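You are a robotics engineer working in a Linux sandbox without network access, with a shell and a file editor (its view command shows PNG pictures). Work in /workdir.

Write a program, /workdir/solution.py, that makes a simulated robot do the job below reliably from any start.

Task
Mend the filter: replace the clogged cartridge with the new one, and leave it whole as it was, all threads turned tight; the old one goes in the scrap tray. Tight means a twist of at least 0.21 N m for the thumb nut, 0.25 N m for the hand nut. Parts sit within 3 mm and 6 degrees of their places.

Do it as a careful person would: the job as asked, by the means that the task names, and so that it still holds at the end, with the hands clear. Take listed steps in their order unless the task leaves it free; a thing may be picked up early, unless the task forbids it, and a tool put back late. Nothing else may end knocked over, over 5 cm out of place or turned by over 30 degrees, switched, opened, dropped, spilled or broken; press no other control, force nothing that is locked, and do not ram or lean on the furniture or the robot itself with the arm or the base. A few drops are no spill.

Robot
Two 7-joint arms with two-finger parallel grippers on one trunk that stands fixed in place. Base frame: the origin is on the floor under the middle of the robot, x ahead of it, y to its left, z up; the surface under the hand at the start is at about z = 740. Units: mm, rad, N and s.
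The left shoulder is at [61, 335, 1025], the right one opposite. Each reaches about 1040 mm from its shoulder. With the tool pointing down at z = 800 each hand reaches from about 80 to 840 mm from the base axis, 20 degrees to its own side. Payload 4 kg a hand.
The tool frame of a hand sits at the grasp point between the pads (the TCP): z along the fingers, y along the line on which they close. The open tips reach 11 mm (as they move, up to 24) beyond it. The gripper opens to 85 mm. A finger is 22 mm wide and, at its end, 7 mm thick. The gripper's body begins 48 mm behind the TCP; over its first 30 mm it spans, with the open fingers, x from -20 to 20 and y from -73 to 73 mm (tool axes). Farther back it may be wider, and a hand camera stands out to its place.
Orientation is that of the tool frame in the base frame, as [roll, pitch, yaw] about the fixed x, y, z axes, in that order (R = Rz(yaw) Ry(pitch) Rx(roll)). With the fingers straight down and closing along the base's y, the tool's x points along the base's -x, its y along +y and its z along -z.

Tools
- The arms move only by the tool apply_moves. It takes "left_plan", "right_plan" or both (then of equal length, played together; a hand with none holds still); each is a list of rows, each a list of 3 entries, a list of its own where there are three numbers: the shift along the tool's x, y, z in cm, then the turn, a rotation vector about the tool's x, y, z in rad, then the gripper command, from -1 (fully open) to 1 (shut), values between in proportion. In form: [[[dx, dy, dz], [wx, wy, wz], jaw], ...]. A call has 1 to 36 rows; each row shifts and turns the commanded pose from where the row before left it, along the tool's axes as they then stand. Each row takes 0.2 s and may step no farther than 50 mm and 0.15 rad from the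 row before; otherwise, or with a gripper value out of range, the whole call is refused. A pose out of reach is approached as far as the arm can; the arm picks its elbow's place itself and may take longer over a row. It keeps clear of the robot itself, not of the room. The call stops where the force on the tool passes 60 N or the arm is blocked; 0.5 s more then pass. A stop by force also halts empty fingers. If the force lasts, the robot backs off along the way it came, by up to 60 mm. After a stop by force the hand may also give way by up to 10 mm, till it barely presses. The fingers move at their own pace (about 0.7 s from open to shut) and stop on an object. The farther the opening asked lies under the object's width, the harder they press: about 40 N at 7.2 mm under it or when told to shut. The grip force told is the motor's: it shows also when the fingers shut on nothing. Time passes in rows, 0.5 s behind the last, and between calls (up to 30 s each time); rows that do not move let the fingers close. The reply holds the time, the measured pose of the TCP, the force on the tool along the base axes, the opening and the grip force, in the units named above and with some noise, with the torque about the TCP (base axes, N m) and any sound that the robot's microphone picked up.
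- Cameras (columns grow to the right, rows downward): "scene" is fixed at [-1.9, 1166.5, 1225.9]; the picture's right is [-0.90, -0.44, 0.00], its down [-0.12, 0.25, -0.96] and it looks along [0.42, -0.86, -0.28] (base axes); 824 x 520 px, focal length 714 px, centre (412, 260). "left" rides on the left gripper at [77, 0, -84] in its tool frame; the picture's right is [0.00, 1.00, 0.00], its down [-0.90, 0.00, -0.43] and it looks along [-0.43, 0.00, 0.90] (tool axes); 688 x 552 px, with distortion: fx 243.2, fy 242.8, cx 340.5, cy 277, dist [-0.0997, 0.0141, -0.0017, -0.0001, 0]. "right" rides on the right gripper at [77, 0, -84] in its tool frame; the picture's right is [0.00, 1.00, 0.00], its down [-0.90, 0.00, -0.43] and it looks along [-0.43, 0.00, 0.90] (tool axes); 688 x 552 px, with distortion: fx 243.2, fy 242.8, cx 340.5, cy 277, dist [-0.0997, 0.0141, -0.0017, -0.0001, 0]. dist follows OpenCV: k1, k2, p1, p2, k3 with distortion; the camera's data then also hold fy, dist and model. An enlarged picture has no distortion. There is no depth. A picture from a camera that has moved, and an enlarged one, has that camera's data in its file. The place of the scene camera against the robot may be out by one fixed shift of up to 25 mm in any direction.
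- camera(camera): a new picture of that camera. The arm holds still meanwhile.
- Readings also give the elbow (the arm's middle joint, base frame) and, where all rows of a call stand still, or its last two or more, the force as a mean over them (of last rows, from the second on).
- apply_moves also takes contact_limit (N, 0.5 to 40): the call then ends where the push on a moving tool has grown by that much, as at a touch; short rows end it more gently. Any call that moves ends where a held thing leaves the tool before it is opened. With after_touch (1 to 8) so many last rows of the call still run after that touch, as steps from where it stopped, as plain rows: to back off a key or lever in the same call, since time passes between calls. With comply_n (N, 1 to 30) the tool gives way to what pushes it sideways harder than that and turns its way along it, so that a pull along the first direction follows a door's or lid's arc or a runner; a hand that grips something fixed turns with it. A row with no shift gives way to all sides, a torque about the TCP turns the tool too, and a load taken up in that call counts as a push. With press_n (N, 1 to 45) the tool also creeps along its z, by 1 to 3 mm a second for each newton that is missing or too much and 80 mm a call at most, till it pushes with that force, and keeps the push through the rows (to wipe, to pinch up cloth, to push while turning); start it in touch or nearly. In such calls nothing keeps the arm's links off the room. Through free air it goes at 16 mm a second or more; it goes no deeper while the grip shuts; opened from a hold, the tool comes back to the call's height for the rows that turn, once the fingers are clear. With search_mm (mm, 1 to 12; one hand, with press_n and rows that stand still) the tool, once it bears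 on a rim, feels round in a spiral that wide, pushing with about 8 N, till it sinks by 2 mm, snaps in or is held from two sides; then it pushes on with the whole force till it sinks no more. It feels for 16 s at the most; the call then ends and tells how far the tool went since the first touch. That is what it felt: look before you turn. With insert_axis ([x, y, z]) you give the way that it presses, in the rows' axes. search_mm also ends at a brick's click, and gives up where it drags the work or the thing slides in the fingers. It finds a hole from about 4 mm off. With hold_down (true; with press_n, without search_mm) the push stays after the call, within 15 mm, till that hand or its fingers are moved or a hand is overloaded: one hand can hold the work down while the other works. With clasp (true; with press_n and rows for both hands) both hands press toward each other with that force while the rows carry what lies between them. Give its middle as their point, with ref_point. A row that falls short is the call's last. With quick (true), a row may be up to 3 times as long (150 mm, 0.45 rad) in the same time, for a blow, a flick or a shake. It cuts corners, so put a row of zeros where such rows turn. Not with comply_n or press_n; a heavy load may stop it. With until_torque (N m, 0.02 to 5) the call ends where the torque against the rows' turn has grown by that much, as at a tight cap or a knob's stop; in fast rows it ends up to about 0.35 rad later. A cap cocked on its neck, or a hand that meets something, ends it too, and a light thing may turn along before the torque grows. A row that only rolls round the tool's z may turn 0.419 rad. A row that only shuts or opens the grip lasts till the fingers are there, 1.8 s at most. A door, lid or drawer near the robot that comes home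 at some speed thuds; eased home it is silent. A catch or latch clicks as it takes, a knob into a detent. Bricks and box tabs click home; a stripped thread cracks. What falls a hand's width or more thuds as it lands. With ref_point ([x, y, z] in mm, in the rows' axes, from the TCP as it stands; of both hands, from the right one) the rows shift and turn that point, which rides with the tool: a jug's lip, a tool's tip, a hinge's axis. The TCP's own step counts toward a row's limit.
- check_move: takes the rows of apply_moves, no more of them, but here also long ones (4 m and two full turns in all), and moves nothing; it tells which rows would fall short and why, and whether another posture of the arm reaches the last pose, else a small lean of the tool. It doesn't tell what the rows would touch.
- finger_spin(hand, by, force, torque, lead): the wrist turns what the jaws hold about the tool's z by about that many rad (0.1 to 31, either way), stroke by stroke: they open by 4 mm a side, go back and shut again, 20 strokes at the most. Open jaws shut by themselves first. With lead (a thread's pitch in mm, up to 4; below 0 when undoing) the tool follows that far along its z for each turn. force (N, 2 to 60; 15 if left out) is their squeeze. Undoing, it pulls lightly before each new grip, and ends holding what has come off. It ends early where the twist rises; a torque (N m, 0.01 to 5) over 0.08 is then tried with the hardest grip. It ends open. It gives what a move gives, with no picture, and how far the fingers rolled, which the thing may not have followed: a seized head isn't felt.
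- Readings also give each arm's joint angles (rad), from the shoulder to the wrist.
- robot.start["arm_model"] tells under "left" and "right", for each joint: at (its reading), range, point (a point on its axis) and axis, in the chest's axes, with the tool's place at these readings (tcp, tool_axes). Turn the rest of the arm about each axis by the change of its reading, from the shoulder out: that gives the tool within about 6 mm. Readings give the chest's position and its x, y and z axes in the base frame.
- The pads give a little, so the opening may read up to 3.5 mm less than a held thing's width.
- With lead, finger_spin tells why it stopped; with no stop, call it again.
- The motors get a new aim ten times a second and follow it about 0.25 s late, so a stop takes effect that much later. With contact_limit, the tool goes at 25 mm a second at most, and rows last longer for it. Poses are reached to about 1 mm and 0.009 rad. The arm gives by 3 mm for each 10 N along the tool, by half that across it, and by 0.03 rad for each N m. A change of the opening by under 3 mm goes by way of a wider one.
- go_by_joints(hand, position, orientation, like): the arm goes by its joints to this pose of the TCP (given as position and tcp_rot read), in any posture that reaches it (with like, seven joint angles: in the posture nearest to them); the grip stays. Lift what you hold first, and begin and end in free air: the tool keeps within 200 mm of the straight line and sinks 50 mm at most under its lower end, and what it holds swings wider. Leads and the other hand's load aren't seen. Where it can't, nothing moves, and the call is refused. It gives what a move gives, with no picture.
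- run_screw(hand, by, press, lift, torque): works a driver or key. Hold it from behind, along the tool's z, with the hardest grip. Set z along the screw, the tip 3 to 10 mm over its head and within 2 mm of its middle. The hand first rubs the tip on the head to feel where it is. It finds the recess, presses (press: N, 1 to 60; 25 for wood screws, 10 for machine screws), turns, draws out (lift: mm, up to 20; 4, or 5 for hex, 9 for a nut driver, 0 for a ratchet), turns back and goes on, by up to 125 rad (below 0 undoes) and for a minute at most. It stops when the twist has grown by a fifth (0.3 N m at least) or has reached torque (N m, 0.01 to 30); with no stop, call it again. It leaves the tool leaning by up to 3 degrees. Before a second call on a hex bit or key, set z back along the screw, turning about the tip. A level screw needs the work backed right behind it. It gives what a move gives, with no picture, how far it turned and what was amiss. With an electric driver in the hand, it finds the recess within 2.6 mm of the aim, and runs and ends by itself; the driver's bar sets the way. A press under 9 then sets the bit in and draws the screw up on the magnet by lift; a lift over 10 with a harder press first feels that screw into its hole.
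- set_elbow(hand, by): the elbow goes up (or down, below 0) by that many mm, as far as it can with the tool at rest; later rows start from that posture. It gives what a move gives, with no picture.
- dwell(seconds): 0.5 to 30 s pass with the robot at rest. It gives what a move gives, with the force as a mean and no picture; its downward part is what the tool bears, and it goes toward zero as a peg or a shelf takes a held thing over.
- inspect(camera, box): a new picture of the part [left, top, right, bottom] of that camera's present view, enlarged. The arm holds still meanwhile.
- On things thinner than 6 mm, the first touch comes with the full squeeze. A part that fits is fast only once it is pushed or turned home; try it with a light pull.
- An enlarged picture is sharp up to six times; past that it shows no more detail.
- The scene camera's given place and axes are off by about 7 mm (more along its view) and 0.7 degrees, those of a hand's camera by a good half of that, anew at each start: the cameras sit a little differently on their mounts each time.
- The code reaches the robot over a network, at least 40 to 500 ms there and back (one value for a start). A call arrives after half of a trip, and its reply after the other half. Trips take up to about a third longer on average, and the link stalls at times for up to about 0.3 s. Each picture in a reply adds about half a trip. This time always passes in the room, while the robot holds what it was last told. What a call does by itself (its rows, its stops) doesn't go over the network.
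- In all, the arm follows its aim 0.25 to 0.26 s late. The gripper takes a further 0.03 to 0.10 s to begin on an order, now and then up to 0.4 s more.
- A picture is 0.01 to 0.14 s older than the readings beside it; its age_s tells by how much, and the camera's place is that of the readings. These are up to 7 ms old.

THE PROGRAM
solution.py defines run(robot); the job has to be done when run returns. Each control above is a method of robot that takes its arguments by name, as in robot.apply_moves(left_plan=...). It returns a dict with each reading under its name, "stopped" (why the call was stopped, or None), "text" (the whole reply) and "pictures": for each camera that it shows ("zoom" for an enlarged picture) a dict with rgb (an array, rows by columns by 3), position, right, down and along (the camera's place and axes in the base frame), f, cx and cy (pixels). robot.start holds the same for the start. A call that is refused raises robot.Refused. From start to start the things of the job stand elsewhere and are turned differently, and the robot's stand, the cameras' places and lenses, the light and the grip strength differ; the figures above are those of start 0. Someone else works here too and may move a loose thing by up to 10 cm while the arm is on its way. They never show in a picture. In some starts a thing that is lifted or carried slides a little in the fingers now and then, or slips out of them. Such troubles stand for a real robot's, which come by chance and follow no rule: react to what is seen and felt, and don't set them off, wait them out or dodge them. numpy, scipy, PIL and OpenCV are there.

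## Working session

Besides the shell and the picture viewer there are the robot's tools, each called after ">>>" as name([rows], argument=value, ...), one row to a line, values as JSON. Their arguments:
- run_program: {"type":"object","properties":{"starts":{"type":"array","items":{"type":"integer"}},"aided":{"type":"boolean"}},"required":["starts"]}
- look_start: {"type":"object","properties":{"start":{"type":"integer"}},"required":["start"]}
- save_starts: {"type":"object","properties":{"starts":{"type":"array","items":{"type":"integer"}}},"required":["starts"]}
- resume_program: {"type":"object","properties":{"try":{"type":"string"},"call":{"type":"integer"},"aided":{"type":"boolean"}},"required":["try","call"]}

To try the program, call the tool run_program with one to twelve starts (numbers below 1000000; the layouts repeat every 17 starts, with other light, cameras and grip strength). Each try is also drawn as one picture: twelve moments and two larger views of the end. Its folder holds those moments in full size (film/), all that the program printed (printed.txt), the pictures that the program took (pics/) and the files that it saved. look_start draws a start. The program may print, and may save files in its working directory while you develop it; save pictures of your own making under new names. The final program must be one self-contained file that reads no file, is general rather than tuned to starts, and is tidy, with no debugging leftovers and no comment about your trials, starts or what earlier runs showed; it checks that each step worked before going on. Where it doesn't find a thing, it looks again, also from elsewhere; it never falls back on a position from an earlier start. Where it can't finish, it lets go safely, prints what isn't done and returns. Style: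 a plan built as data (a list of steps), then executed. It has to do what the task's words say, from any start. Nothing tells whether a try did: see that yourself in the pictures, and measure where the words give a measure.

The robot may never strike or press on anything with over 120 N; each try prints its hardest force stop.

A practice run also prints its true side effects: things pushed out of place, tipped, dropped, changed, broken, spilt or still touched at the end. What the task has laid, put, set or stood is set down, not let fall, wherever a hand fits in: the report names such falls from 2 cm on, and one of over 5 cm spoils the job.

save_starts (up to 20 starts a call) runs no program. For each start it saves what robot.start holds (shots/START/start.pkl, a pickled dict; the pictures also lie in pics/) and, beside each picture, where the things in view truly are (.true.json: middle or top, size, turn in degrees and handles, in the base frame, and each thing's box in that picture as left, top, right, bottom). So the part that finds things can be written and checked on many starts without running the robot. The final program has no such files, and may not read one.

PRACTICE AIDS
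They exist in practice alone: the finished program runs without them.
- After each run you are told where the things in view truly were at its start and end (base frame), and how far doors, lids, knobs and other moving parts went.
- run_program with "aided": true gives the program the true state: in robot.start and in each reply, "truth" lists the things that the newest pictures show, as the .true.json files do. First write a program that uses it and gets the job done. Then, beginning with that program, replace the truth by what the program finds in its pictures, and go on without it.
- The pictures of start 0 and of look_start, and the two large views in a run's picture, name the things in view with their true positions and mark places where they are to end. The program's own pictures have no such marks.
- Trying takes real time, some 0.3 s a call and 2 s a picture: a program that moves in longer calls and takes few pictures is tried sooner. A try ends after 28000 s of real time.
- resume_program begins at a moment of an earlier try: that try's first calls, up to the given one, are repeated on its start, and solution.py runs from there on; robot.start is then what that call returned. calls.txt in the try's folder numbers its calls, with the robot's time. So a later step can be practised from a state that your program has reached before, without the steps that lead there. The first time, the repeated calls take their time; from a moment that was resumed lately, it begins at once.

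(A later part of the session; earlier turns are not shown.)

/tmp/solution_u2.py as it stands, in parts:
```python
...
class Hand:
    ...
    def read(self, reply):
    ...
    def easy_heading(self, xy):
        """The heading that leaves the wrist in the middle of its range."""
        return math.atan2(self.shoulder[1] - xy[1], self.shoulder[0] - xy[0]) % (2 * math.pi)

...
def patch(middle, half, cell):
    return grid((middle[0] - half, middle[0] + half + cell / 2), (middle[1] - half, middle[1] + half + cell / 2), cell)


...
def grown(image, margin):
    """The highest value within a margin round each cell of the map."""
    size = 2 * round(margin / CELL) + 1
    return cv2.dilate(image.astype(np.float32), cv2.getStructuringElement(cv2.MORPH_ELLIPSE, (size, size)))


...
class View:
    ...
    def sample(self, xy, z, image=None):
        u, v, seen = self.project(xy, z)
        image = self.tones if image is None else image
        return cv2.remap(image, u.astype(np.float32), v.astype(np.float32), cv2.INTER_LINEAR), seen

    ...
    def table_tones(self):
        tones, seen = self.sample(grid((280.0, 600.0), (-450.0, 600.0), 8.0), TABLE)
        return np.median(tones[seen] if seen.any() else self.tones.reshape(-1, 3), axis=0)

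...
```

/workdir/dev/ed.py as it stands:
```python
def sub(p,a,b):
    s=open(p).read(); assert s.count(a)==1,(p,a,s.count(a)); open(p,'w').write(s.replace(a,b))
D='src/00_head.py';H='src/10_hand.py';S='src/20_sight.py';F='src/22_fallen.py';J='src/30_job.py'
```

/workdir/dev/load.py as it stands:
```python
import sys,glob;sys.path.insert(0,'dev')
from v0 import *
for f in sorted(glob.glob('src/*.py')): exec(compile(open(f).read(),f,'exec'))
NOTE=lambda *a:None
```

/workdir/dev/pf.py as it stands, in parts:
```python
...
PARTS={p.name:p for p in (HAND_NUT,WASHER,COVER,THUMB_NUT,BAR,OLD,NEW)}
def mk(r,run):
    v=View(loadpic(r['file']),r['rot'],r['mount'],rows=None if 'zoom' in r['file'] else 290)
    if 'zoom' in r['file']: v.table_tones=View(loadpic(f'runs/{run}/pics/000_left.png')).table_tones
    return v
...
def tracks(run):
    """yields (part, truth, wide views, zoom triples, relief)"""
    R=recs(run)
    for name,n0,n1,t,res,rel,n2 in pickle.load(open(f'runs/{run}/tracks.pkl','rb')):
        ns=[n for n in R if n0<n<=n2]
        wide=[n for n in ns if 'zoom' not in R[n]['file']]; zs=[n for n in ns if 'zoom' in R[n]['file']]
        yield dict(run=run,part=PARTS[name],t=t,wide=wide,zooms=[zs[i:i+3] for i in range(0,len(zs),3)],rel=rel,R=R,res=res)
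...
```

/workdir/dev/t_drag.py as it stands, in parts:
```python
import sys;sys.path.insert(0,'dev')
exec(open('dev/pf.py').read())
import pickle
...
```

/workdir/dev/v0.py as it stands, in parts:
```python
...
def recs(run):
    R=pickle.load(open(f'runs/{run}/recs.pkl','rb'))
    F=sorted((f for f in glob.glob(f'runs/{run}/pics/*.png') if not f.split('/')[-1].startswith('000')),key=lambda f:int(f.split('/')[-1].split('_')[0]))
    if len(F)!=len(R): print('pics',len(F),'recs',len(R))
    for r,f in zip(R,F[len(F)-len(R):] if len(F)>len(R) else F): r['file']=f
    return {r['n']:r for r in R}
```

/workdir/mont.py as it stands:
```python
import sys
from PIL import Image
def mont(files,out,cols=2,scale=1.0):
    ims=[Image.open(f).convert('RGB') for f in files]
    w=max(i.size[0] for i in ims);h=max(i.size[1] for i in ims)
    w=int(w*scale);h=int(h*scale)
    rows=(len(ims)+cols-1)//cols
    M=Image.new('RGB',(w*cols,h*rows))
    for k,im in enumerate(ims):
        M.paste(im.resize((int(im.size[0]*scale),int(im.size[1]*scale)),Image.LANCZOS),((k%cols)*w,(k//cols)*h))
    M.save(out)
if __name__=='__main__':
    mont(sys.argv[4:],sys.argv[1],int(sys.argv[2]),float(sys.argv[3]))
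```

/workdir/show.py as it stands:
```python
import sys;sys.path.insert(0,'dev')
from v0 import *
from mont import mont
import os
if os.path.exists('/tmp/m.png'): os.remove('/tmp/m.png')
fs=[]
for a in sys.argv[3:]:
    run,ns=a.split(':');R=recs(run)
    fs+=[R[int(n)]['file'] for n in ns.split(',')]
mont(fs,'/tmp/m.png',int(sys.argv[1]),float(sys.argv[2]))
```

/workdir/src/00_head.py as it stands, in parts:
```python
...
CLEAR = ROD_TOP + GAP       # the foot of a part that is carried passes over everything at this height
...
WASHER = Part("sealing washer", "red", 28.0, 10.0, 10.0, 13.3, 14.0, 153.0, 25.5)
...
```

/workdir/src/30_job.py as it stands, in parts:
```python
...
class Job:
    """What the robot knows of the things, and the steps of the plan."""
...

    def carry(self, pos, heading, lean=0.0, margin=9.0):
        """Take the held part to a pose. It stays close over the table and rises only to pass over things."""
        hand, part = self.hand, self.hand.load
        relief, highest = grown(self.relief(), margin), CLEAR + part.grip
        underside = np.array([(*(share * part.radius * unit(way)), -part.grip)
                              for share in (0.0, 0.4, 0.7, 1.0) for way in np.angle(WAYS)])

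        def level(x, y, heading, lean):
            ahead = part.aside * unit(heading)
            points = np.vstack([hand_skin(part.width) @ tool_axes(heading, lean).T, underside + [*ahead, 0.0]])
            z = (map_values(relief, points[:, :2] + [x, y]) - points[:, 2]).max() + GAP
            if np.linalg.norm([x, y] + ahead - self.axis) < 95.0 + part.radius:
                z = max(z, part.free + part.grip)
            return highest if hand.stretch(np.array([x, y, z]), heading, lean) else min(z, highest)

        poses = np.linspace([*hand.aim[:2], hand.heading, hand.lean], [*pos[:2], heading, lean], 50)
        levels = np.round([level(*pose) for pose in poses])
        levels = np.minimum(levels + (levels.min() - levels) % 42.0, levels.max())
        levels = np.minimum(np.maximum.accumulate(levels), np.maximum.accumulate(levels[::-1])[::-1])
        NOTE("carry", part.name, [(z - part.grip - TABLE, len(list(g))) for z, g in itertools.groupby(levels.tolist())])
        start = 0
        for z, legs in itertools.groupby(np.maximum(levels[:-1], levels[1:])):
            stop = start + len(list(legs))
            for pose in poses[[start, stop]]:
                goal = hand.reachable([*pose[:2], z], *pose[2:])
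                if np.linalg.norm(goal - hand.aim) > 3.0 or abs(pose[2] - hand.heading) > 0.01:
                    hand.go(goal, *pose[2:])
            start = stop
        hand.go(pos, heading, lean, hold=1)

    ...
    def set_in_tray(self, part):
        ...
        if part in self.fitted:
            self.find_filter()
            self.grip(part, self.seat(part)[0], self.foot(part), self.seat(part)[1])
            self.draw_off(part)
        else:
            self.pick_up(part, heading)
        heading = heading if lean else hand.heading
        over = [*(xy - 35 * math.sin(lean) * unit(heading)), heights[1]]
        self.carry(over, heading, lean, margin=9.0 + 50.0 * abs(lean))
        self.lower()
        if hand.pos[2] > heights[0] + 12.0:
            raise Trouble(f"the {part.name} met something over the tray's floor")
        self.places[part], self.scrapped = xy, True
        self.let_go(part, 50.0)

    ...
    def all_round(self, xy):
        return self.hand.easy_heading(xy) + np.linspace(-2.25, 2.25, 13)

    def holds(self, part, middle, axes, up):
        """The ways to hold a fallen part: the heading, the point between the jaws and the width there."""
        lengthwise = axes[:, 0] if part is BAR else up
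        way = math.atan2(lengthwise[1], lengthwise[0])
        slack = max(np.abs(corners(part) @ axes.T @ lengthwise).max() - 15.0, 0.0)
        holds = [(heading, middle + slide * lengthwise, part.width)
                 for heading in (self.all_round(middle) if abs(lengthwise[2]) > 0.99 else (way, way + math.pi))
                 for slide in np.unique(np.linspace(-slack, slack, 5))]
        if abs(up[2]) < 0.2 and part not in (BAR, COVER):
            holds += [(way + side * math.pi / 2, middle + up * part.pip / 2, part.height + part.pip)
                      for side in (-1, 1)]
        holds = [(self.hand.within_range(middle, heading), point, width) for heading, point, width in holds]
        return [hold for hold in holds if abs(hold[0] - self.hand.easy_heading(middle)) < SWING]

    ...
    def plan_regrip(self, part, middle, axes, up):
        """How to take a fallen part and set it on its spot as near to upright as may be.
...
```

```bash
cd /workdir && python3 - <<'E'
import glob,re
for f in sorted(glob.glob('runs/029*/log.txt')):
    L=[l.rstrip() for l in open(f)]
    print('==',f.split('/')[1])
    for i,l in enumerate(L):
        if 'NOPLAN' in l or 'FORCED' in l:
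            name=re.search(r'(NOPLAN|FORCED) ([a-z ]+) \(',l).group(2)
            out=[re.sub(r'array|\(|\)|\s+(?=\s)','',l)]
            for m in L[i+1:i+40]:
                if '   drag ' in m: out.append('shift'+re.sub(r'\s+',' ',m[m.rindex('['):]))
                if 'on it' in m: out.append('F'+re.sub(r'\s+',' ',m[m.rindex('['):]))
                if 'dragged' in m and not m.endswith('None'): out.append('STOP')
                if '   T '+name in m: out.append('->'+re.sub(r'\.0|,| yaw -?\d+','',m[m.index(name)+len(name):]));break
                if 'TROUBLE' in m: out.append(m[m.index('TROUBLE'):][:36]);break
                if 'TRACKED' in m: out.append('unmoved');break
            print(' '.join(out)[:170])
E
```

```text
== 029_start300
[542/331] NOPLAN sealing washer [353., 168., 761.], 47 shift[-21.14 33.96 0. ] F[0.25 0.46 1.81] -> [353 168 761] tilt 43
[593/361] NOPLAN sealing washer [353., 168., 761.], 43 shift[-26.03 30.37 0. ] F[-0.05 0.09 2.18] unmoved
[645/392] NOPLAN sealing washer [352., 169., 760.], 42 shift[-24.82 31.37 0. ] F[-0.51 0.08 3.03] unmoved
[696/422] NOPLAN sealing washer [352., 169., 760.], 42 shift[-23.96 32.03 0. ] F[-0.22 -1.56 2.04] unmoved
[748/455] NOPLAN sealing washer [352., 170., 760.], 41 shift[-22.62 32.99 0. ] F[-0.71 0.5 2.91] unmoved
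[798/485] NOPLAN sealing washer [352., 170., 760.], 40 shift[-23.71 32.21 0. ] F[-0.7 0.31 3. ] unmoved
[849/516] NOPLAN sealing washer [351., 170., 760.], 39 shift[-22.89 32.8 0. ] F[-0.53 -1.24 1.99] TROUBLE the sealing washer could not
[906/554] NOPLAN sealing washer [348., 173., 759.], 43 shift[-22.24 33.24 0. ] F[-0.09 0.02 0. ] -> [348 172 759] tilt 36
[955/584] NOPLAN sealing washer [348., 172., 759.], 36 shift[-21.73 33.59 0. ] F[-0.96 0.14 2.4 ] unmoved
[1007/615] NOPLAN sealing washer [347., 173., 758.], 36 shift[-20.99 34.05 0. ] F[0.52 0.16 0.19] -> [344 177 754] tilt 58
[1056/645] NOPLAN sealing washer [344., 177., 754.], 58 shift[-34.89 19.56 0. ] F[-0.26 -0.76 2.38] -> [319 188 745] tilt 180
[1696/1118] FORCED sealing washer [ 518., -127., 754.], 90 shift[ 1.97 39.95 0. ] F[0.55 0.57 2.36] -> [519 -110 745] tilt 0
[2090/1399] NOPLAN hand nut [407., 177., 758.], 0 shift[ 34.71 -19.88 0. ] F[-0.54 0.31 2.68] -> [429 170 758] tilt 0
== 029_start301
[649/362] FORCED hand nut [ 316., -256., 754.], 0 shift[40. 0. 0.] F[0.07 0.02 2.08] -> [349 -251 754] tilt 0
[1869/1147] FORCED new cartridge [427., -86., 758.], 90 shift[ 20.48 -34.36 0. ] F[-0.16 -0.29 1.86] -> [442 -114 758] tilt 90
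[2083/1287] FORCED sealing washer [ 297., -346., 745.], 180 shift[ -8.43 -39.1 0. ] F[-0.73 -0.71 1.68] STOP -> [295 -350 745] tilt 180
[2298/1431] FORCED new cartridge [506., 124., 758.], 90 shift[33.38 22.04 0. ] F[-0.01 -0.22 2.18] -> [532 150 758] tilt 90
== 029_start302
[794/421] FORCED hand nut [414., -8., 754.], 15 shift[-31.8 -24.26 0. ] F[-0.2 -0.07 2.57] -> [412 -10 754] tilt 14
[1011/571] NOPLAN sealing washer [430., -25., 750.], 25 shift[-35.63 -18.19 0. ] F[0.12 0.52 2.49] unmoved
[1062/601] NOPLAN sealing washer [430., -25., 750.], 25 shift[-32.8 -22.89 0. ] F[-0.29 0.7 2.34] unmoved
[1113/631] NOPLAN sealing washer [430., -25., 750.], 25 shift[-34.88 -19.59 0. ] F[-0.23 0.56 2.54] unmoved
[1165/661] NOPLAN sealing washer [430., -25., 750.], 24 shift[-36.02 -17.39 0. ] F[-0.66 0.69 2.4 ] unmoved
[1860/1151] FORCED hand nut [406., 15., 755.], 17 shift[-34.12 -20.87 0. ] F[-0.23 0.41 2.54] -> [403 10 754] tilt 14
[2072/1299] NOPLAN sealing washer [473., 125., 750.], 27 shift[ 2.36 39.93 0. ] F[ 0.16 -0.26 1.68] -> [472 128 750] tilt 23
[2127/1329] NOPLAN sealing washer [472., 128., 750.], 23 shift[ 1.88 39.96 0. ] F[1.44 0.58 2.48] unmoved
[2179/1359] NOPLAN sealing washer [472., 128., 749.], 22 shift[-3.3 39.86 0. ] F[ 0.02 -0.1 2.42] -> [472 130 749] tilt 21
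[2284/1423] NOPLAN sealing washer [472., 130., 749.], 21 shift[-1.38 39.98 0. ] F[-0.23 -0.31 0.34] -> [468 137 745] tilt 0
== 029_start303
[842/494] FORCED sealing washer [398., -48., 745.], 180 shift[ 38.41 -11.18 0. ] F[-0.33 0.14 2.04] -> [403 -49 745] tilt 180
[1200/753] FORCED thumb nut [ 394., -281., 748.], 0 shift[ -8.43 -39.1 0. ] F[-0.18 0.15 1.87] -> [393 -287 748] tilt 0
== 029_start304
[662/350] FORCED hand nut [320., 7., 755.], 17 shift[-29.77 -26.71 0. ] F[-0.18 0.12 2.52] -> [319 6 755] tilt 15
[885/503] NOPLAN sealing washer [346., -30., 750.], 26 shift[-29.91 -26.56 0. ] -> [276 -4 745] tilt 0
[1008/601] FORCED new cartridge [517., -95., 758.], 90 shift[ 18.02 -35.71 0. ] F[-0.41 0.06 2.15] -> [527 -121 758] tilt 90
[1291/809] FORCED thumb nut [ 517., -259., 748.], 0 shift[-39.6 5.64 0. ] F[-0.35 0.51 1.54] -> [511 -262 748] tilt 0
[1489/963] FORCED clamp bar [425., -71., 765.], 24 shift[ 18.03 -35.71 0. ] unmoved
== 029_start305
[372/213] FORCED hand nut [ 294., -167., 750.], 0 shift[-35.87 -17.7 0. ] F[0.05 0.02 2.27] -> [269 -179 750] tilt 0
[845/548] NOPLAN new cartridge [ 673., -422., 18.], 90 TROUBLE the hand cannot get at the n
== 029_start306
[721/351] FORCED hand nut [559., 172., 750.], 0 shift[ 38.41 -11.18 0. ] F[-0.04 -0.2 2.13] -> [583 164 750] tilt 0
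[930/496] FORCED sealing washer [520., 261., 745.], 180 shift[24.86 31.33 0. ] F[1.32 0.11 1.98] -> [520 263 745] tilt 180
[1147/643] FORCED new cartridge [461., 19., 758.], 90 shift[-13.76 -37.56 0. ] F[0.33 0.02 2.27] -> [444 -14 758] tilt 90
[1615/939] FORCED thumb nut [-620., 792., 16.], 90 shift[ 38.52 -10.78 0. ]
== 029_start307
[914/618] FORCED hand nut [435., 66., 759.], 90 shift[ 15.52 -36.87 0. ] F[-0.22 0.28 2.38] -> [453 39 759] tilt 90
[1250/859] NOPLAN sealing washer [334., 150., 750.], 28 shift[-29.04 -27.51 0. ] F[0.67 0.52 2.86] unmoved
[1307/890] NOPLAN sealing washer [334., 150., 750.], 28 shift[ -8.43 -39.1 0. ] F[-0.27 0.9 2.49] unmoved
[1360/921] NOPLAN sealing washer [334., 150., 750.], 28 shift[-19.61 -34.86 0. ] F[-0.57 0.99 2.27] unmoved
[1555/1065] FORCED new cartridge [465., 288., 778.], 0 shift[ 2.83 39.9 0. ] F[-0.58 -0.31 2.26] -> [483 325 758] tilt 90
[1742/1205] FORCED hand nut [304., 316., 750.], 180 shift[-17.83 35.8 0. ] F[0.04 0.21 3.28] STOP -> [303 320 750] tilt 180
== 029_start308
[354/212] FORCED hand nut [686., 176., 750.], 180 shift[-20.19 34.53 0. ] F[-0.5 -0.1 0.3] -> [677 192 750] tilt 180
[794/556] FORCED new cartridge [ 521., -234., 762.], 90 shift[ -9.49 -38.86 0. ] F[-0.26 0.2 1.91] -> [514 -272 762] tilt 90
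[1281/958] NOPLAN sealing washer [642., -35., 751.], 35 TROUBLE the hand cannot get at the s
[1391/1042] NOPLAN sealing washer [642., -35., 751.], 35 TROUBLE the hand cannot get at the s
[1505/1126] NOPLAN sealing washer [642., -35., 751.], 35 TROUBLE the hand cannot get at the s
[1741/1324] FORCED hand nut [511., 166., 750.], 180 shift[33.01 22.59 0. ] F[-0.38 0.16 2.41] -> [538 183 750] tilt 180
== 029_start309
[898/563] FORCED new cartridge [319., 51., 758.], 90 shift[-24.52 -31.6 0. ] F[0.27 0.24 2.57] STOP -> [315 48 758] tilt 90
[1095/708] FORCED thumb nut [481., 125., 748.], 0 shift[ 33.39 -22.03 0. ] F[-0.65 -0.35 2.25] STOP -> [507 107 748] tilt 0
[1226/813] FORCED clamp bar [ 439., -154., 745.], 0 shift[40. 0. 0.] F[0.28 0.24 2.22] -> [477 -153 745] tilt 0
[1539/1054] FORCED sealing washer [315., -63., 745.], 0 shift[ 2.83 39.9 0. ] F[-0.09 0.3 2.44] -> [316 -59 745] tilt 0
[1719/1191] FORCED new cartridge [402., 39., 758.], 90 shift[ -7.47 -39.3 0. ] F[-0.24 -0.37 2.45] -> [394 7 758] tilt 90
== 029_start310
[1888/1296] NOPLAN sealing washer [ 420., -195., 749.], 0 shift[-20.19 34.53 0. ] F[-0.08 0.02 2.44] -> [408 -176 749] tilt 0
== 029_start311
[1226/794] FORCED clamp bar [691., 95., 764.], 24 shift[ 38.37 -11.29 0. ] unmoved
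[1703/1170] NOPLAN new cartridge [ 574., -274., 762.], 90 shift[-18.94 -35.23 0. ] F[-0.16 0.11 1.67] -> [571 -285 762] tilt 90
[1796/1237] NOPLAN new cartridge [ 571., -285., 762.], 90 shift[19.9 34.7 0. ] F[0.1 0.31 1.46] -> [573 -271 762] tilt 90
[1888/1304] NOPLAN new cartridge [ 573., -271., 762.], 90 shift[-28.03 -28.54 0. ] F[-0.02 0.15 1.79] -> [565 -281 762] tilt 90
[1983/1372] NOPLAN new cartridge [ 565., -281., 762.], 90 shift[-28.84 -27.72 0. ] F[-0.25 0.07 1.82] -> [559 -286 762] tilt 90
[2079/1440] NOPLAN new cartridge [ 559., -286., 762.], 90 shift[27.29 29.25 0. ] F[-0.22 -0.11 2.04] -> [580 -270 762] tilt 90
[2183/1507] NOPLAN new cartridge [ 580., -270., 762.], 90 shift[-27.93 -28.64 0. ] F[-0.45 -0.47 1.64] -> [557 -296 762] tilt 90
[2282/1575] NOPLAN new cartridge [ 557., -296., 762.], 90 shift[27.14 29.39 0. ] F[-0.36 -0.1 2.28] TROUBLE the new cartridge could not 
[2389/1650] NOPLAN new cartridge [ 582., -271., 762.], 90 shift[-28.67 -27.9 0. ] F[0.21 0.24 2.04] -> [567 -290 762] tilt 90
[2488/1718] NOPLAN new cartridge [ 567., -290., 762.], 90 shift[26.99 29.52 0. ] F[0.46 0.1 1.89] -> [583 -277 762] tilt 90
[2583/1786] NOPLAN new cartridge [ 583., -277., 762.], 90 shift[-27.04 -29.48 0. ] F[0.72 0.45 2.58] -> [578 -287 762] tilt 90
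[2677/1853] NOPLAN new cartridge [ 578., -287., 762.], 90 shift[26.97 29.54 0. ] F[ 0.03 -0.3 1.53] -> [587 -277 762] tilt 90
[2774/1920] NOPLAN new cartridge [ 587., -277., 762.], 90 shift[-27.67 -28.89 0. ] F[-0.22 0.46 1.52] -> [570 -297 762] tilt 90
[2855/1978] NOPLAN new cartridge [ 570., -297., 762.], 90 shift[27.93 28.63 0. ] F[0.1 0.37 2.06] -> [587 -283 762] tilt 90
[2948/2045] NOPLAN new cartridge [ 587., -283., 762.], 90 shift[-27.98 -28.59 0. ] F[-0.49 -0.33 1.62] TROUBLE the new cartridge could not 
[3057/2120] NOPLAN new cartridge [ 564., -308., 762.], 90 shift[31.08 25.18 0. ] F[0. 0.05 2.63] -> [594 -289 762] tilt 90
[3119/2160] NOPLAN new cartridge [ 594., -289., 762.], 90 TROUBLE the hand cannot get at the n
```

```bash
cd /workdir && python3 - <<'E'
import pickle,glob,numpy as np,re
np.set_printoptions(suppress=True,precision=2,linewidth=200)
for s in (300,302,304,307,308):
    log=open(f'runs/029_start{s}/log.txt').read()
    print('==',s,re.search(r'survey (\[.*?\]) ([\d.]+)',log).groups())
    T=pickle.load(open(f'runs/029_start{s}/tracks.pkl','rb'))
    for k,t in enumerate(T):
        if t[0]=='sealing washer' and 10<t[3][1]<80 and t[4]:
            m,a,u=t[4];print(k,t[2],t[3][0],t[3][1],'fit',m,u,round(np.degrees(np.arccos(u[2]))))
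E
grep -n "TROUBLE\|T filter head\|T scrap tray\|STAGE" runs/029_start308/log.txt | cut -c1-130 | head -30
```

```text
== 300 ('[397.06  90.09]', '108.0')
2 328 [353. 168. 761.] 47 fit [353.57 167.53 761.42] [-0.74 -0.25  0.63] 51
3 358 [353. 168. 761.] 43 fit [353.36 168.07 761.54] [-0.74 -0.13  0.66] 49
4 389 [352. 169. 760.] 42 fit [352.45 169.25 761.18] [-0.78 -0.11  0.62] 52
5 419 [352. 169. 760.] 42 fit [352.48 169.22 760.94] [-0.77 -0.09  0.64] 50
6 452 [352. 170. 760.] 41 fit [352.02 169.71 760.99] [-0.76 -0.05  0.65] 50
7 482 [352. 170. 760.] 40 fit [352.16 169.33 761.13] [-0.73 -0.08  0.68] 47
8 513 [351. 170. 760.] 39 fit [351.04 170.11 760.6 ] [-0.75 -0.06  0.66] 49
9 551 [348. 173. 759.] 43 fit [347.73 172.24 759.46] [-0.74  0.18  0.65] 49
10 581 [348. 172. 759.] 36 fit [348.11 171.83 759.66] [-0.72 -0.03  0.7 ] 46
11 612 [347. 173. 758.] 36 fit [347.64 172.7  758.67] [-0.72 -0.02  0.7 ] 46
12 642 [344. 177. 754.] 58 fit [344.68 176.48 754.67] [-0.78  0.44  0.45] 63
== 302 ('[498.04  29.9 ]', '114.00000000000001')
4 568 [430. -25. 750.] 25 fit [429.79 -24.83 750.31] [-0.07  0.3   0.95] 18
5 598 [430. -25. 750.] 25 fit [429.74 -25.14 750.03] [-0.07  0.3   0.95] 18
6 628 [430. -25. 750.] 25 fit [429.42 -25.39 750.09] [-0.09  0.31  0.95] 19
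7 658 [430. -25. 750.] 24 fit [429.31 -25.53 749.67] [-0.07  0.3   0.95] 18
8 688 [430. -25. 750.] 24 fit [429.24 -25.61 749.9 ] [-0.06  0.27  0.96] 16
19 1296 [473. 125. 750.] 27 fit [472.64 125.15 750.23] [-0.18  0.46  0.87] 29
20 1326 [472. 128. 750.] 23 fit [471.75 127.5  749.57] [-0.17  0.41  0.89] 27
21 1356 [472. 128. 749.] 22 fit [471.63 128.13 749.3 ] [-0.15  0.4   0.91] 25
22 1386 [472. 130. 749.] 21 fit [471.05 129.45 749.2 ] [-0.08  0.37  0.92] 22
23 1420 [472. 130. 749.] 21 fit [471.15 129.59 749.85] [-0.13  0.4   0.91] 25
== 304 ('[411.39  27.82]', '119.99999999999999')
3 500 [346. -30. 750.] 26 fit [346.38 -30.44 749.47] [-0.06  0.29  0.95] 17
== 307 ('[410.6  194.03]', '138.0')
11 856 [334. 150. 750.] 28 fit [333.41 148.63 745.  ] [0. 0. 1.] 0
12 887 [334. 150. 750.] 28 fit [333.3  148.54 745.  ] [0. 0. 1.] 0
13 918 [334. 150. 750.] 28 fit [333.42 148.37 745.  ] [0. 0. 1.] 0
14 950 [334. 150. 750.] 28 fit [333.83 147.45 750.54] [-0.35 -0.43  0.83] 34
== 308 ('[610.05  55.5 ]', '96.00000000000001')
4 403 [525.  65. 751.] 34 fit [526.28  64.61 750.49] [-0.67 -0.15  0.72] 44
14 955 [642. -35. 751.] 35 fit [643.88 -34.03 745.  ] [0. 0. 1.] 0
1:[0/0]    T filter head [609.0, 55.0, 827.0] yaw -82.0 tilt 0
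10:[0/0]    T scrap tray [533.0, -257.0, 757.0] yaw -104.0 tilt 0
51:[301/167] STAGE hand nut plate [605.05 150.98] 0.0
103:[558/367] STAGE sealing washer plate [517.49  52.97] 0.85
127:[701/481] STAGE new cartridge tray in [ 512.39 -306.16] 0.85
175:[921/655] STAGE hand nut plate [699.71 105.15] 0.0
241:[1232/917] STAGE sealing washer plate [642.32 -31.92] 0.0
250:[1281/958] TROUBLE the hand cannot get at the sealing washer
267:[1391/1042] TROUBLE the hand cannot get at the sealing washer
284:[1505/1126] TROUBLE the hand cannot get at the sealing washer
289:[1535/1155] STAGE new cartridge plate [594.33 157.09] 0.85
291:[1545/1163] STAGE FAILED the hand does not reach [587. 177. 878.]
293:[1547/1165] TROUBLE the hand does not reach [569. 151. 920.]
296:[1562/1178]    T filter head [606.0, 20.0, 827.0] yaw -77.0 tilt 0
305:[1562/1178] TROUBLE the new cartridge does not stand where it was put
331:[1685/1280] STAGE hand nut plate [571.42 111.55] 0.0<stdin>:9: RuntimeWarning: invalid value encountered in arccos
Traceback (most recent call last):
  File "<stdin>", line 9, in <module>
ValueError: cannot convert float NaN to integer
```

```bash
cd /workdir && awk -F'[][/]' '$3>=330 && $3<=560' runs/029_start301/log.txt | grep -v "poses\|   see" | cut -c1-150 | head -32; echo; awk -F'[][/]' '$3>=380 && $3<=620' runs/029_start310/log.txt | grep -v "poses\|   see" | cut -c1-150 | head -30; echo; sed -n 289,305p runs/029_start308/log.txt | cut -c1-170
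```

```text
[609/337]    fitted hand nut [333.  72. 750.] 875.0 0.29 [333.79  84.15 754.18] [ 0.91 -0.41  0.07]
[622/346]    fitted hand nut [ 405. -330.  765.] 740.0 0.35 [ 412.78 -316.57  759.  ] [ 0.91 -0.42  0.  ]
[636/355]    fitted hand nut [ 189. -153.  780.] 740.0 0.32 [ 173.33 -152.89  759.  ] [1.   0.06 0.  ]
[636/355] TRACKED hand nut [ 316.14 -254.59  754.  ] up [0. 0. 1.] err [0.14 1.41 0.  ] tilt 0 from axis 323
[643/358]    mark hand nut 0.04156387
[643/358]    found hand nut [ 316.14 -254.59  754.  ] [0. 0. 1.]
[649/362] FORCED hand nut (array([ 316., -256.,  754.]), 0)
[649/362]    drag [ 316.14 -254.59  788.  ] [135.26   0.  ] [40.  0.  0.]
[662/366]    on it [-0.44 -0.61 -0.1 ] [0.07 0.02 2.08]
[664/367]    dragged [39.26  0.69 -0.1 ] [-0.1  1.2  3.8] None
[675/374]    T hand nut [349.0, -251.0, 754.0] yaw -78.0 tilt 0
[692/388]    fitted hand nut [ 354. -252.  750.] 744.0 0.44 [ 349.96 -251.61  754.  ] [0. 0. 1.]
[705/397]    fitted hand nut [ 417. -312.  750.] 740.0 0.37 [ 413.57 -313.8   759.  ] [ 0.92 -0.39  0.  ]
[718/406]    fitted hand nut [ 360. -339.  765.] 740.0 0.23 [ 346.22 -331.69  759.  ] [0.25 0.97 0.  ]
[731/415]    fitted hand nut [ 315. -321.  750.] 740.0 0.22 [ 302.77 -317.72  759.  ] [-0.25 -0.97  0.  ]
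[748/424]    fitted hand nut [387.   0. 750.] 875.0 0.27 [391.73   4.43 894.  ] [ 0.02 -1.    0.  ]
[779/443]    fitted hand nut [ 438. -243.  750.] 740.0 0.38 [ 427.7  -241.83  759.  ] [0.95 0.3  0.  ]
[794/452]    fitted hand nut [390. 282. 780.] 740.0 0.24 [380.48 302.26 750.  ] [0. 0. 1.]
[807/461]    fitted hand nut [879. 120. 750.] 740.0 0.37 [888.98 131.85 759.  ] [ 1.   -0.04  0.  ]
[822/470]    fitted hand nut [399.  99. 845.] 875.0 0.23 [395.13 106.47 894.  ] [0.71 0.7  0.  ]
[836/479]    fitted hand nut [357.  15. 750.] 875.0 0.29 [359.5   15.08 894.  ] [-0.51 -0.86  0.  ]
[868/498]    fitted hand nut [861. 354. 780.] 740.0 0.24 [888.67 351.47 759.  ] [1. 0. 0.]
[885/508]    fitted hand nut [396.  87. 905.] 875.0 0.19 [396.   102.33 894.  ] [ 0.99 -0.13  0.  ]
[898/517]    fitted hand nut [336.  72. 765.] 875.0 0.28 [335.66  88.02 751.64] [ 0.87 -0.47  0.13]
[911/526]    fitted hand nut [ 189. -123.  780.] 740.0 0.33 [ 173.48 -132.57  759.  ] [ 1.   -0.04  0.  ]
[928/535]    fitted hand nut [438. -21. 750.] 740.0 0.31 [427.28  -7.49 759.  ] [0.89 0.46 0.  ]
[962/554]    fitted hand nut [393. 288. 750.] 740.0 0.23 [381.   302.73 750.  ] [0. 0. 1.]

[672/381]    fitted hand nut [ 186. -117.  780.] 740.0 0.48 [ 170.76 -112.39  759.  ] [ 1.   -0.04  0.  ]
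[703/400]    fitted hand nut [744. 552. 750.] 740.0 0.3 [713.11 539.97 759.  ] [0.97 0.26 0.  ]
[715/409]    fitted hand nut [183.  54. 780.] 740.0 0.46 [170.81  60.54 759.  ] [ 1.   -0.02  0.  ]
[728/418]    fitted hand nut [183.  96. 780.] 740.0 0.46 [170.76  93.09 759.  ] [1.   0.01 0.  ]
[739/427]    fitted hand nut [183. 138. 780.] 740.0 0.46 [170.75 150.41 759.  ] [1.   0.04 0.  ]
[751/436]    fitted hand nut [447. 375. 845.] 867.0 0.36 [447.62 374.84 864.86] [-0.48 -0.25  0.84]
[776/455]    fitted hand nut [246. 348. 780.] 740.0 0.3 [231.72 365.36 750.  ] [0. 0. 1.]
[790/464]    fitted hand nut [480. 543. 750.] 756.0 0.43 [482.72 543.78 775.  ] [ 0.96 -0.28  0.  ]
[803/473]    fitted hand nut [183. 180. 780.] 740.0 0.45 [170.45 178.72 759.  ] [1.   0.04 0.  ]
[813/482]    fitted hand nut [360. 177. 845.] 909.3 0.27 [364.31 177.57 834.81] [-0.92 -0.39  0.04]
[824/491]    fitted hand nut [183. 237. 780.] 740.0 0.44 [170.8  236.56 759.  ] [1.   0.08 0.  ]
[824/491] TRACKED hand nut [170.88 -40.54 759.  ] up [1.   0.02 0.  ] err [-219.12   72.46   -4.  ] tilt 90 from axis 287
[824/491]    found hand nut [170.88 -40.54 759.  ] [1.   0.02 0.  ]
[830/494]    regrip 38.0 [184.31 -40.31 772.44] [180.94  45.  ] [502.84  41.7  763.44] [168.4 -45. ] [-0.  0.  1.]
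[841/501]    at part [-0.31  0.71 -0.74] None
[842/502]    shut 0.0
[842/502] TROUBLE the fingers did not close on the hand nut
[852/508] caps 310.0 -0.5135967 0.060772683 [ 1.5 -1.5]
[875/529]    fitted hand nut [183. -42. 780.] 740.0 0.32 [170.99 -48.77 759.  ] [ 1.   -0.02  0.  ]
[889/538]    fitted hand nut [183.   0. 780.] 740.0 0.33 [170.64  22.46 759.  ] [ 1.   -0.01  0.  ]
[903/547]    fitted hand nut [183.  57. 780.] 740.0 0.46 [170.66  59.93 759.  ] [ 1.   -0.01  0.  ]
[915/556]    fitted hand nut [ 393. -111.  750.] 744.0 0.41 [ 392.12 -109.84  763.  ] [ 0.76 -0.65  0.  ]
[927/565]    fitted hand nut [183. -84. 780.] 740.0 0.33 [170.91 -78.64 759.  ] [ 1.   -0.05  0.  ]
[957/584]    fitted hand nut [183. 129. 780.] 740.0 0.47 [170.47 110.62 759.  ] [1.   0.06 0.  ]
[973/593]    fitted hand nut [447. 375. 845.] 867.0 0.34 [447.71 375.21 864.69] [-0.46 -0.29  0.84]
[986/602]    fitted hand nut [498. 453. 750.] 740.0 0.1 [477.2  417.35 759.  ] [0.59 0.8  0.  ]
[998/611]    fitted hand nut [183. 171. 780.] 740.0 0.46 [170.62 169.93 759.  ] [1.   0.07 0.  ]
[1010/620]    fitted hand nut [360. 174. 845.] 909.3 0.24 [357.54 174.85 829.97] [-0.76 -0.64  0.12]

[1535/1155] STAGE new cartridge plate [594.33 157.09] 0.85
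[1535/1155] carry new cartridge [(20.0, 7), (62.0, 10), (155.0, 28), (104.0, 2), (62.0, 3)]
[1545/1163] STAGE FAILED the hand does not reach [587. 177. 878.]
[1545/1163] carry new cartridge [(20.0, 1), (62.0, 7), (104.0, 3), (155.0, 16), (104.0, 9), (62.0, 9), (20.0, 5)]
[1547/1165] TROUBLE the hand does not reach [569. 151. 920.]
[1547/1165] carry new cartridge [(104.0, 1), (155.0, 22), (104.0, 11), (62.0, 10), (20.0, 6)]
[1560/1175] lower new cartridge 693.6 [ 1.  -0.2  0. ] stopped in row 16 (left hand): the force on the tool changed by as much as 
[1562/1178]    T filter head [606.0, 20.0, 827.0] yaw -77.0 tilt 0
[1562/1178]    T new cartridge [462.0, -100.0, 758.0] yaw 179.0 tilt 90
[1562/1178]    T carbon cartridge [614.0, -15.0, 804.0] yaw -77.0 tilt 0
[1562/1178]    T clamp bar [606.0, 20.0, 841.0] yaw -77.0 tilt 0
[1562/1178]    T filter cover [606.0, 20.0, 829.0] yaw -71.0 tilt 0
[1562/1178]    T sealing washer [648.0, -67.0, 754.0] yaw -166.0 tilt 90
[1562/1178]    T thumb nut [606.0, 20.0, 854.0] yaw -77.0 tilt 0
[1562/1178]    T clogged cartridge [597.0, 55.0, 804.0] yaw -77.0 tilt 0
[1562/1178]    see new cartridge NONE
[1562/1178] TROUBLE the new cartridge does not stand where it was put
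```

```bash
cd /workdir && python3 show.py 3 0.5 029_start301:382,385,388 029_start310:550,553,556 2>&1 | tail -3; cat > /tmp/t.py <<'E'
import sys;sys.path.insert(0,'dev')
exec(open('dev/pf.py').read())
for run,ns,m in (('029_start301',(382,385,388),(349,-251,764)),('029_start310',(550,553,556),(390,-113,778))):
    R=recs(run)
    for n in ns:
        v=mk(R[n],run)
        f=lambda xy,z:np.median((v.sample(patch(np.array(xy,float),4,1),z)[0]-v.table_tones).reshape(-1,3),axis=0).round(2)
        print(n,'nut',f(np.add(m[:2],[6,6]),m[2]),'tray',[f(np.add(m[:2],d),744) for d in ((30,0),(-30,0),(0,30),(0,-30))],v.table_tones.round(2))
E
python3 /tmp/t.py
```

```text
382 nut [-0.91  0.1   0.1 ] tray [array([-0.52,  0.73, -0.27], dtype=float32), array([-0.63,  0.72, -0.26], dtype=float32), array([-0.47,  0.72, -0.3 ], dtype=float32), array([-0.57,  0.74, -0.29], dtype=float32)] [ 4.86 -0.04 -0.24]
385 nut [-1.25  0.1   0.07] tray [array([-0.58,  0.82, -0.39], dtype=float32), array([-0.7 ,  0.8 , -0.41], dtype=float32), array([-0.6 ,  0.79, -0.46], dtype=float32), array([-0.63,  0.82, -0.41], dtype=float32)] [ 4.86 -0.04 -0.24]
388 nut [-1.16  0.1   0.1 ] tray [array([-0.63,  0.77, -0.32], dtype=float32), array([-0.75,  0.72, -0.28], dtype=float32), array([-0.55,  0.75, -0.34], dtype=float32), array([-0.79,  0.79, -0.4 ], dtype=float32)] [ 4.86 -0.04 -0.24]
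550 nut [-1.58  0.04  0.09] tray [array([-0.27,  0.53, -0.15], dtype=float32), array([-0.4 ,  0.55, -0.16], dtype=float32), array([-0.33,  0.56, -0.16], dtype=float32), array([-0.27,  0.54, -0.17], dtype=float32)] [ 4.96 -0.08 -0.17]
553 nut [-1.62  0.06  0.07] tray [array([-0.45,  0.66, -0.28], dtype=float32), array([-0.69,  0.74, -0.36], dtype=float32), array([-0.65,  0.74, -0.36], dtype=float32), array([-0.4 ,  0.62, -0.25], dtype=float32)] [ 4.96 -0.08 -0.17]
556 nut [-1.72  0.03  0.08] tray [array([-0.5 ,  0.65, -0.28], dtype=float32), array([-0.43,  0.55, -0.15], dtype=float32), array([-0.36,  0.56, -0.16], dtype=float32), array([-0.62,  0.72, -0.37], dtype=float32)] [ 4.96 -0.08 -0.17]
```

View /tmp/m.png

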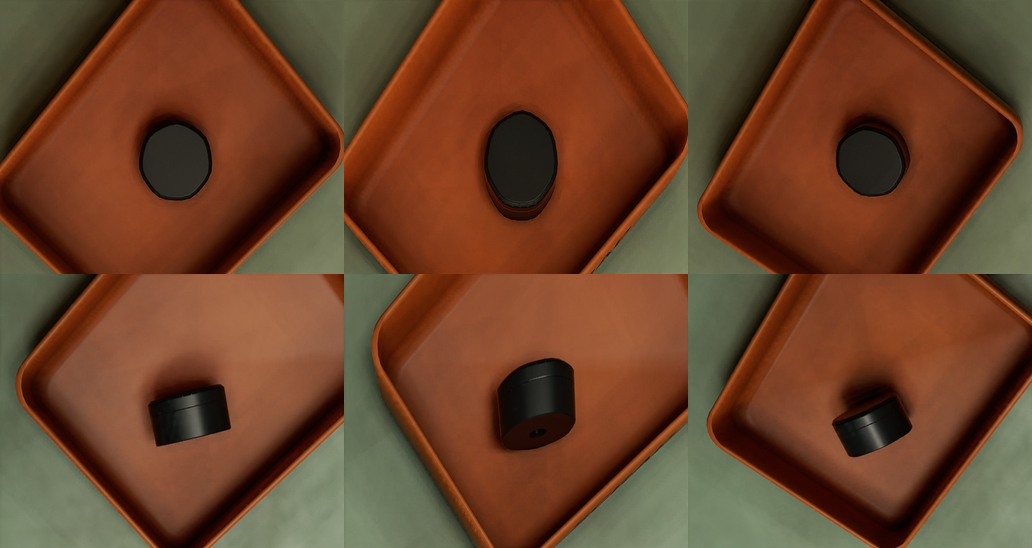

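```bash
cd /workdir && python3 - <<'E'
exec(open('dev/ed.py').read())
sub(J,"return self.hand.easy_heading(xy) + np.linspace(-2.25, 2.25, 13)","return self.hand.easy_heading(xy) + np.linspace(-2.4, 2.4, 41)")
sub(J,'''        holds = [(heading, middle + slide * lengthwise, part.width)
                 for heading in (self.all_round(middle) if abs(lengthwise[2]) > 0.99 else (way, way + math.pi))
                 for slide in np.unique(np.linspace(-slack, slack, 5))]
''','''        on_end = abs(lengthwise[2]) > (0.99 if slack else 0.8)
        holds = [(heading, middle + slide * lengthwise, part.width)
                 for heading in (self.all_round(middle) if on_end else (way, way + math.pi))
                 for slide in np.unique(np.linspace(-slack, slack, 5))]
''')
E
cat > dev/t_plan.py <<'E'
import sys;sys.path.insert(0,'dev')
exec(open('dev/pf.py').read())
import pickle,re,glob
NOTE=lambda *a:0
class R:
    start=start(0); Refused=RuntimeError
for f in sorted(glob.glob(f'runs/{sys.argv[1]}*/tracks.pkl')):
    log=open(f.replace('tracks.pkl','log.txt')).read()
    job=Job(R)
    for k,tr in enumerate(pickle.load(open(f,'rb'))):
        if not tr[4] or not re.search(r'/(%s)\] NOPLAN'%'|'.join(str(tr[2]+i) for i in range(0,12)),log) or tr[3][0][2]<700: continue
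        part=PARTS[tr[0]];rel=tr[5];job.relief=lambda:rel;job.spots[part]=np.array([400.,700])
        middle,axes,up=tr[4];t=time.time()
        p=job.plan_regrip(part,middle,axes,up)
        print(f.split('/')[1][-3:],part.name,tr[3][0],tr[3][1],'up',up.round(2),'NONE' if not p else (p[1][0].round(0),np.degrees(p[1][1:]).round(0)),round(time.time()-t,1))
E
python3 dev/t_plan.py 029 2>&1 | grep -v "^311" | sed 's/array//g' | cut -c1-150
```

```text
300 sealing washer [353. 168. 761.] 47 up [-0.74 -0.25  0.63] NONE 0.1
300 sealing washer [353. 168. 761.] 43 up [-0.74 -0.13  0.66] NONE 0.1
300 sealing washer [352. 169. 760.] 42 up [-0.78 -0.11  0.62] NONE 0.1
300 sealing washer [352. 169. 760.] 42 up [-0.77 -0.09  0.64] NONE 0.0
300 sealing washer [352. 170. 760.] 41 up [-0.76 -0.05  0.65] NONE 0.0
300 sealing washer [352. 170. 760.] 40 up [-0.73 -0.08  0.68] NONE 0.0
300 sealing washer [351. 170. 760.] 39 up [-0.75 -0.06  0.66] NONE 0.0
300 sealing washer [348. 173. 759.] 43 up [-0.74  0.18  0.65] NONE 0.0
300 sealing washer [348. 172. 759.] 36 up [-0.72 -0.03  0.7 ] NONE 0.0
300 sealing washer [347. 173. 758.] 36 up [-0.72 -0.02  0.7 ] NONE 0.0
300 sealing washer [344. 177. 754.] 58 up [-0.78  0.44  0.45] NONE 0.0
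300 hand nut [407. 177. 758.] 0 up [-0.07  0.08  0.99] (([413., 186., 773.]), ([245.,  15.])) 1.9
302 sealing washer [430. -25. 750.] 25 up [-0.07  0.3   0.95] (([422., -29., 769.]), ([26.,  5.])) 1.9
302 sealing washer [430. -25. 750.] 25 up [-0.07  0.3   0.95] (([427., -27., 769.]), ([204., -10.])) 1.9
302 sealing washer [430. -25. 750.] 25 up [-0.09  0.31  0.95] (([426., -27., 769.]), ([204., -10.])) 1.9
302 sealing washer [430. -25. 750.] 24 up [-0.07  0.3   0.95] (([426., -27., 768.]), ([204., -10.])) 1.9
302 sealing washer [473. 125. 750.] 27 up [-0.18  0.46  0.87] (([475., 135., 768.]), ([ 77., -10.])) 1.9
302 sealing washer [472. 128. 750.] 23 up [-0.17  0.41  0.89] (([473., 138., 767.]), ([ 84., -10.])) 1.8
302 sealing washer [472. 128. 749.] 22 up [-0.15  0.4   0.91] (([473., 138., 767.]), ([ 84., -10.])) 1.9
302 sealing washer [472. 130. 749.] 21 up [-0.13  0.4   0.91] (([472., 133., 769.]), ([ 71., -10.])) 1.9
304 sealing washer [346. -30. 750.] 26 up [-0.06  0.29  0.95] (([343., -32., 768.]), ([204., -10.])) 1.8
307 sealing washer [334. 150. 750.] 28 up [0. 0. 1.] NONE 1.9
307 sealing washer [334. 150. 750.] 28 up [0. 0. 1.] NONE 1.9
307 sealing washer [334. 150. 750.] 28 up [0. 0. 1.] NONE 1.8
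308 sealing washer [642. -35. 751.] 35 up [0. 0. 1.] NONE 1.9
308 sealing washer [642. -35. 751.] 35 up [0. 0. 1.] NONE 1.8
308 sealing washer [642. -35. 751.] 35 up [0. 0. 1.] NONE 1.8
310 sealing washer [ 420. -195.  749.] 0 up [0. 0. 1.] NONE 1.8
```

```bash
cd /workdir && python3 - <<'E'
exec(open('dev/ed.py').read())
sub(J,"on_end = abs(lengthwise[2]) > (0.99 if slack else 0.8)","on_end = abs(lengthwise[2]) > (0.8 if part is WASHER else 0.99)")
sub(J,'''        relief, highest = grown(self.relief(), margin), CLEAR + part.grip
''','''        margin = max(margin, 9.0 + part.grip * math.sin(max(abs(lean), abs(hand.lean))))
        relief, highest = grown(self.relief(), margin), CLEAR + part.grip
''')
sub(J,"def carry(self, pos, heading, lean=0.0, margin=9.0):","def carry(self, pos, heading, lean=0.0, margin=0.0):")
sub(J,"self.carry(over, heading, lean, margin=9.0 + 50.0 * abs(lean))","self.carry(over, heading, lean)")
E
python3 dev/t_plan.py 029 2>&1 | grep -v "^311\|NONE" | wc -l; python3 dev/t_plan.py 027 | cut -c1-140 | head; python3 dev/t_carry.py 2>&1 | tail -22 | cut -c1-170; diff -r /tmp/src_u2 src
```

```text
10
pics 0 recs 138
Traceback (most recent call last):
  File "/workdir/dev/t_carry.py", line 8, in <module>
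    job.bare=functools.reduce(np.logical_or,[mk(Rr[n],run).bare for n in sorted(Rr)[:4]])|disc([441,406],45)
                                             ~~^^^^^^^^^^^
  File "<string>", line 5, in mk
KeyError: 'file'
diff -r /tmp/src_u2/00_head.py src/00_head.py
38a39,40
> TIPS = 24.0                 # the shut fingers reach this far beyond the TCP
> DRAG = 40.0                 # a part that lies against something is drawn this far
diff -r /tmp/src_u2/30_job.py src/30_job.py
203c203
<     def carry(self, pos, heading, lean=0.0, margin=9.0):
---
>     def carry(self, pos, heading, lean=0.0, margin=0.0):
205a206
>         margin = max(margin, 9.0 + part.grip * math.sin(max(abs(lean), abs(hand.lean))))
580c581
<         self.carry(over, heading, lean, margin=9.0 + 50.0 * abs(lean))
---
>         self.carry(over, heading, lean)
708c709
<         return self.hand.easy_heading(xy) + np.linspace(-2.25, 2.25, 13)
---
>         return self.hand.easy_heading(xy) + np.linspace(-2.4, 2.4, 41)
714a716
>         on_end = abs(lengthwise[2]) > (0.8 if part is WASHER else 0.99)
716c718
<                  for heading in (self.all_round(middle) if abs(lengthwise[2]) > 0.99 else (way, way + math.pi))
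---
>                  for heading in (self.all_round(middle) if on_end else (way, way + math.pi))
724,729c726,728
<     def plan_regrip(self, part, middle, axes, up):
<         """How to take a fallen part and set it on its spot as near to upright as may be.
< 
<         Gives the width to close on, the two poses of the hand and the way that the part's top will then point, or None.
<         """
<         hand, spot, relief = self.hand, self.spots[part], self.relief()
---
>     def pose_cost(self):
>         """A function that tells how awkward a pose is; infinitely so where the hand would touch or fall short."""
>         hand, relief = self.hand, self.relief()
731d729
<         piece = corners(part) @ axes.T
733c731
<         def cost(skin, tcp, heading, lean, gap, swing=0.0):
---
>         def cost(skin, tcp, heading, lean, gap=0.5, swing=0.0):
739a738,745
>         return cost
> 
>     def plan_regrip(self, part, middle, axes, up):
>         """How to take a fallen part and set it on its spot as near to upright as may be.
> 
>         Gives the width to close on, the two poses of the hand and the way that the part's top will then point, or None.
>         """
>         spot, cost, piece = self.spots[part], self.pose_cost(), corners(part) @ axes.T
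751c757
<             grip_cost = cost(skin, *grip, 0.5) + np.abs(point).sum() / 20 + math.dist(between, middle) / 60
---
>             grip_cost = cost(skin, *grip) + np.abs(point).sum() / 20 + math.dist(between, middle) / 60
798a805,835
>     def way_out(self, part, middle, axes):
>         """The shift that takes a fallen part farthest from what is next to it, without rolling it."""
>         relief = self.relief()
>         level = (relief < middle[2] + (corners(part) @ axes[2]).min() + 4.0) & (self.bare | (relief > TABLE))
>         room = cv2.distanceTransform(level.astype(np.uint8), cv2.DIST_L2, 5)
>         rolls = part is not BAR and abs(axes[2, 2]) < 0.5
>         ways = math.atan2(axes[1, 2], axes[0, 2]) + np.arange(0, math.tau, math.pi if rolls else 0.3)
>         paths = np.linspace(0.0, DRAG * unit(ways).T, 6)
>         return np.array([*paths[-1, np.argmax(map_values(room, middle[:2] + paths).sum(axis=0))], 0.0])
> 
>     def drag(self, part, middle, axes, shift):
>         """Set the shut fingertips on a part that they do not fit round, and draw it along."""
>         hand, cost = self.hand, self.pose_cost()
>         top = middle + [0.0, 0.0, (corners(part) @ axes[2]).max()]
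>         poses = [(top - TIPS * tool_axes(heading, lean)[:, 2], heading, lean)
>                  for heading in self.all_round(middle) for lean in np.radians(range(-20, 25, 5))]
>         costs = [sum(cost(hand_skin(0.0), at, *way) for at in (tcp, tcp + shift)) for tcp, *way in poses]
>         if part is COVER or math.dist(middle[:2], self.axis) < BOWL_RADIUS or min(costs) == math.inf:
>             raise Trouble(f"the hand cannot get at the {part.name}")
>         tcp, *way = poses[np.argmin(costs)]
>         NOTE("   drag", tcp, np.degrees(way), shift)
>         hand.jaw = jaw_for(2.0)
>         self.travel(tcp + [0, 0, 60], *way)
>         hand.settle(1.0)
>         if not hand.to_height(tcp[2] - 8.0, step=4, contact_limit=2):
>             hand.to_height(hand.aim[2] - 1.0, hold=2)
>             NOTE("   on it", hand.pos - tcp, hand.force)
>             hand.move(hand.aim + shift, step=4, contact_limit=8)
>         NOTE("   dragged", hand.pos - tcp, hand.force, hand.stopped)
>         hand.to_height(hand.aim[2] + 60, step=20)
> 
832,837c869,875
<             if not plan:
<                 raise Trouble(f"the hand cannot get at the {part.name}")
<             width, grip, end, expected = plan
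<             NOTE("   regrip", width, grip[0], np.degrees(grip[1:]), end[0], np.degrees(end[1:]), expected)
<             self.regrip(part, width, grip, end)
<             near = self.spots[part]
---
>             if plan:
>                 width, grip, end, expected = plan
>                 NOTE("   regrip", width, grip[0], np.degrees(grip[1:]), end[0], np.degrees(end[1:]), expected)
>                 self.regrip(part, width, grip, end)
>                 near = self.spots[part]
>             else:
>                 self.drag(part, middle, axes, self.way_out(part, middle, axes))
```

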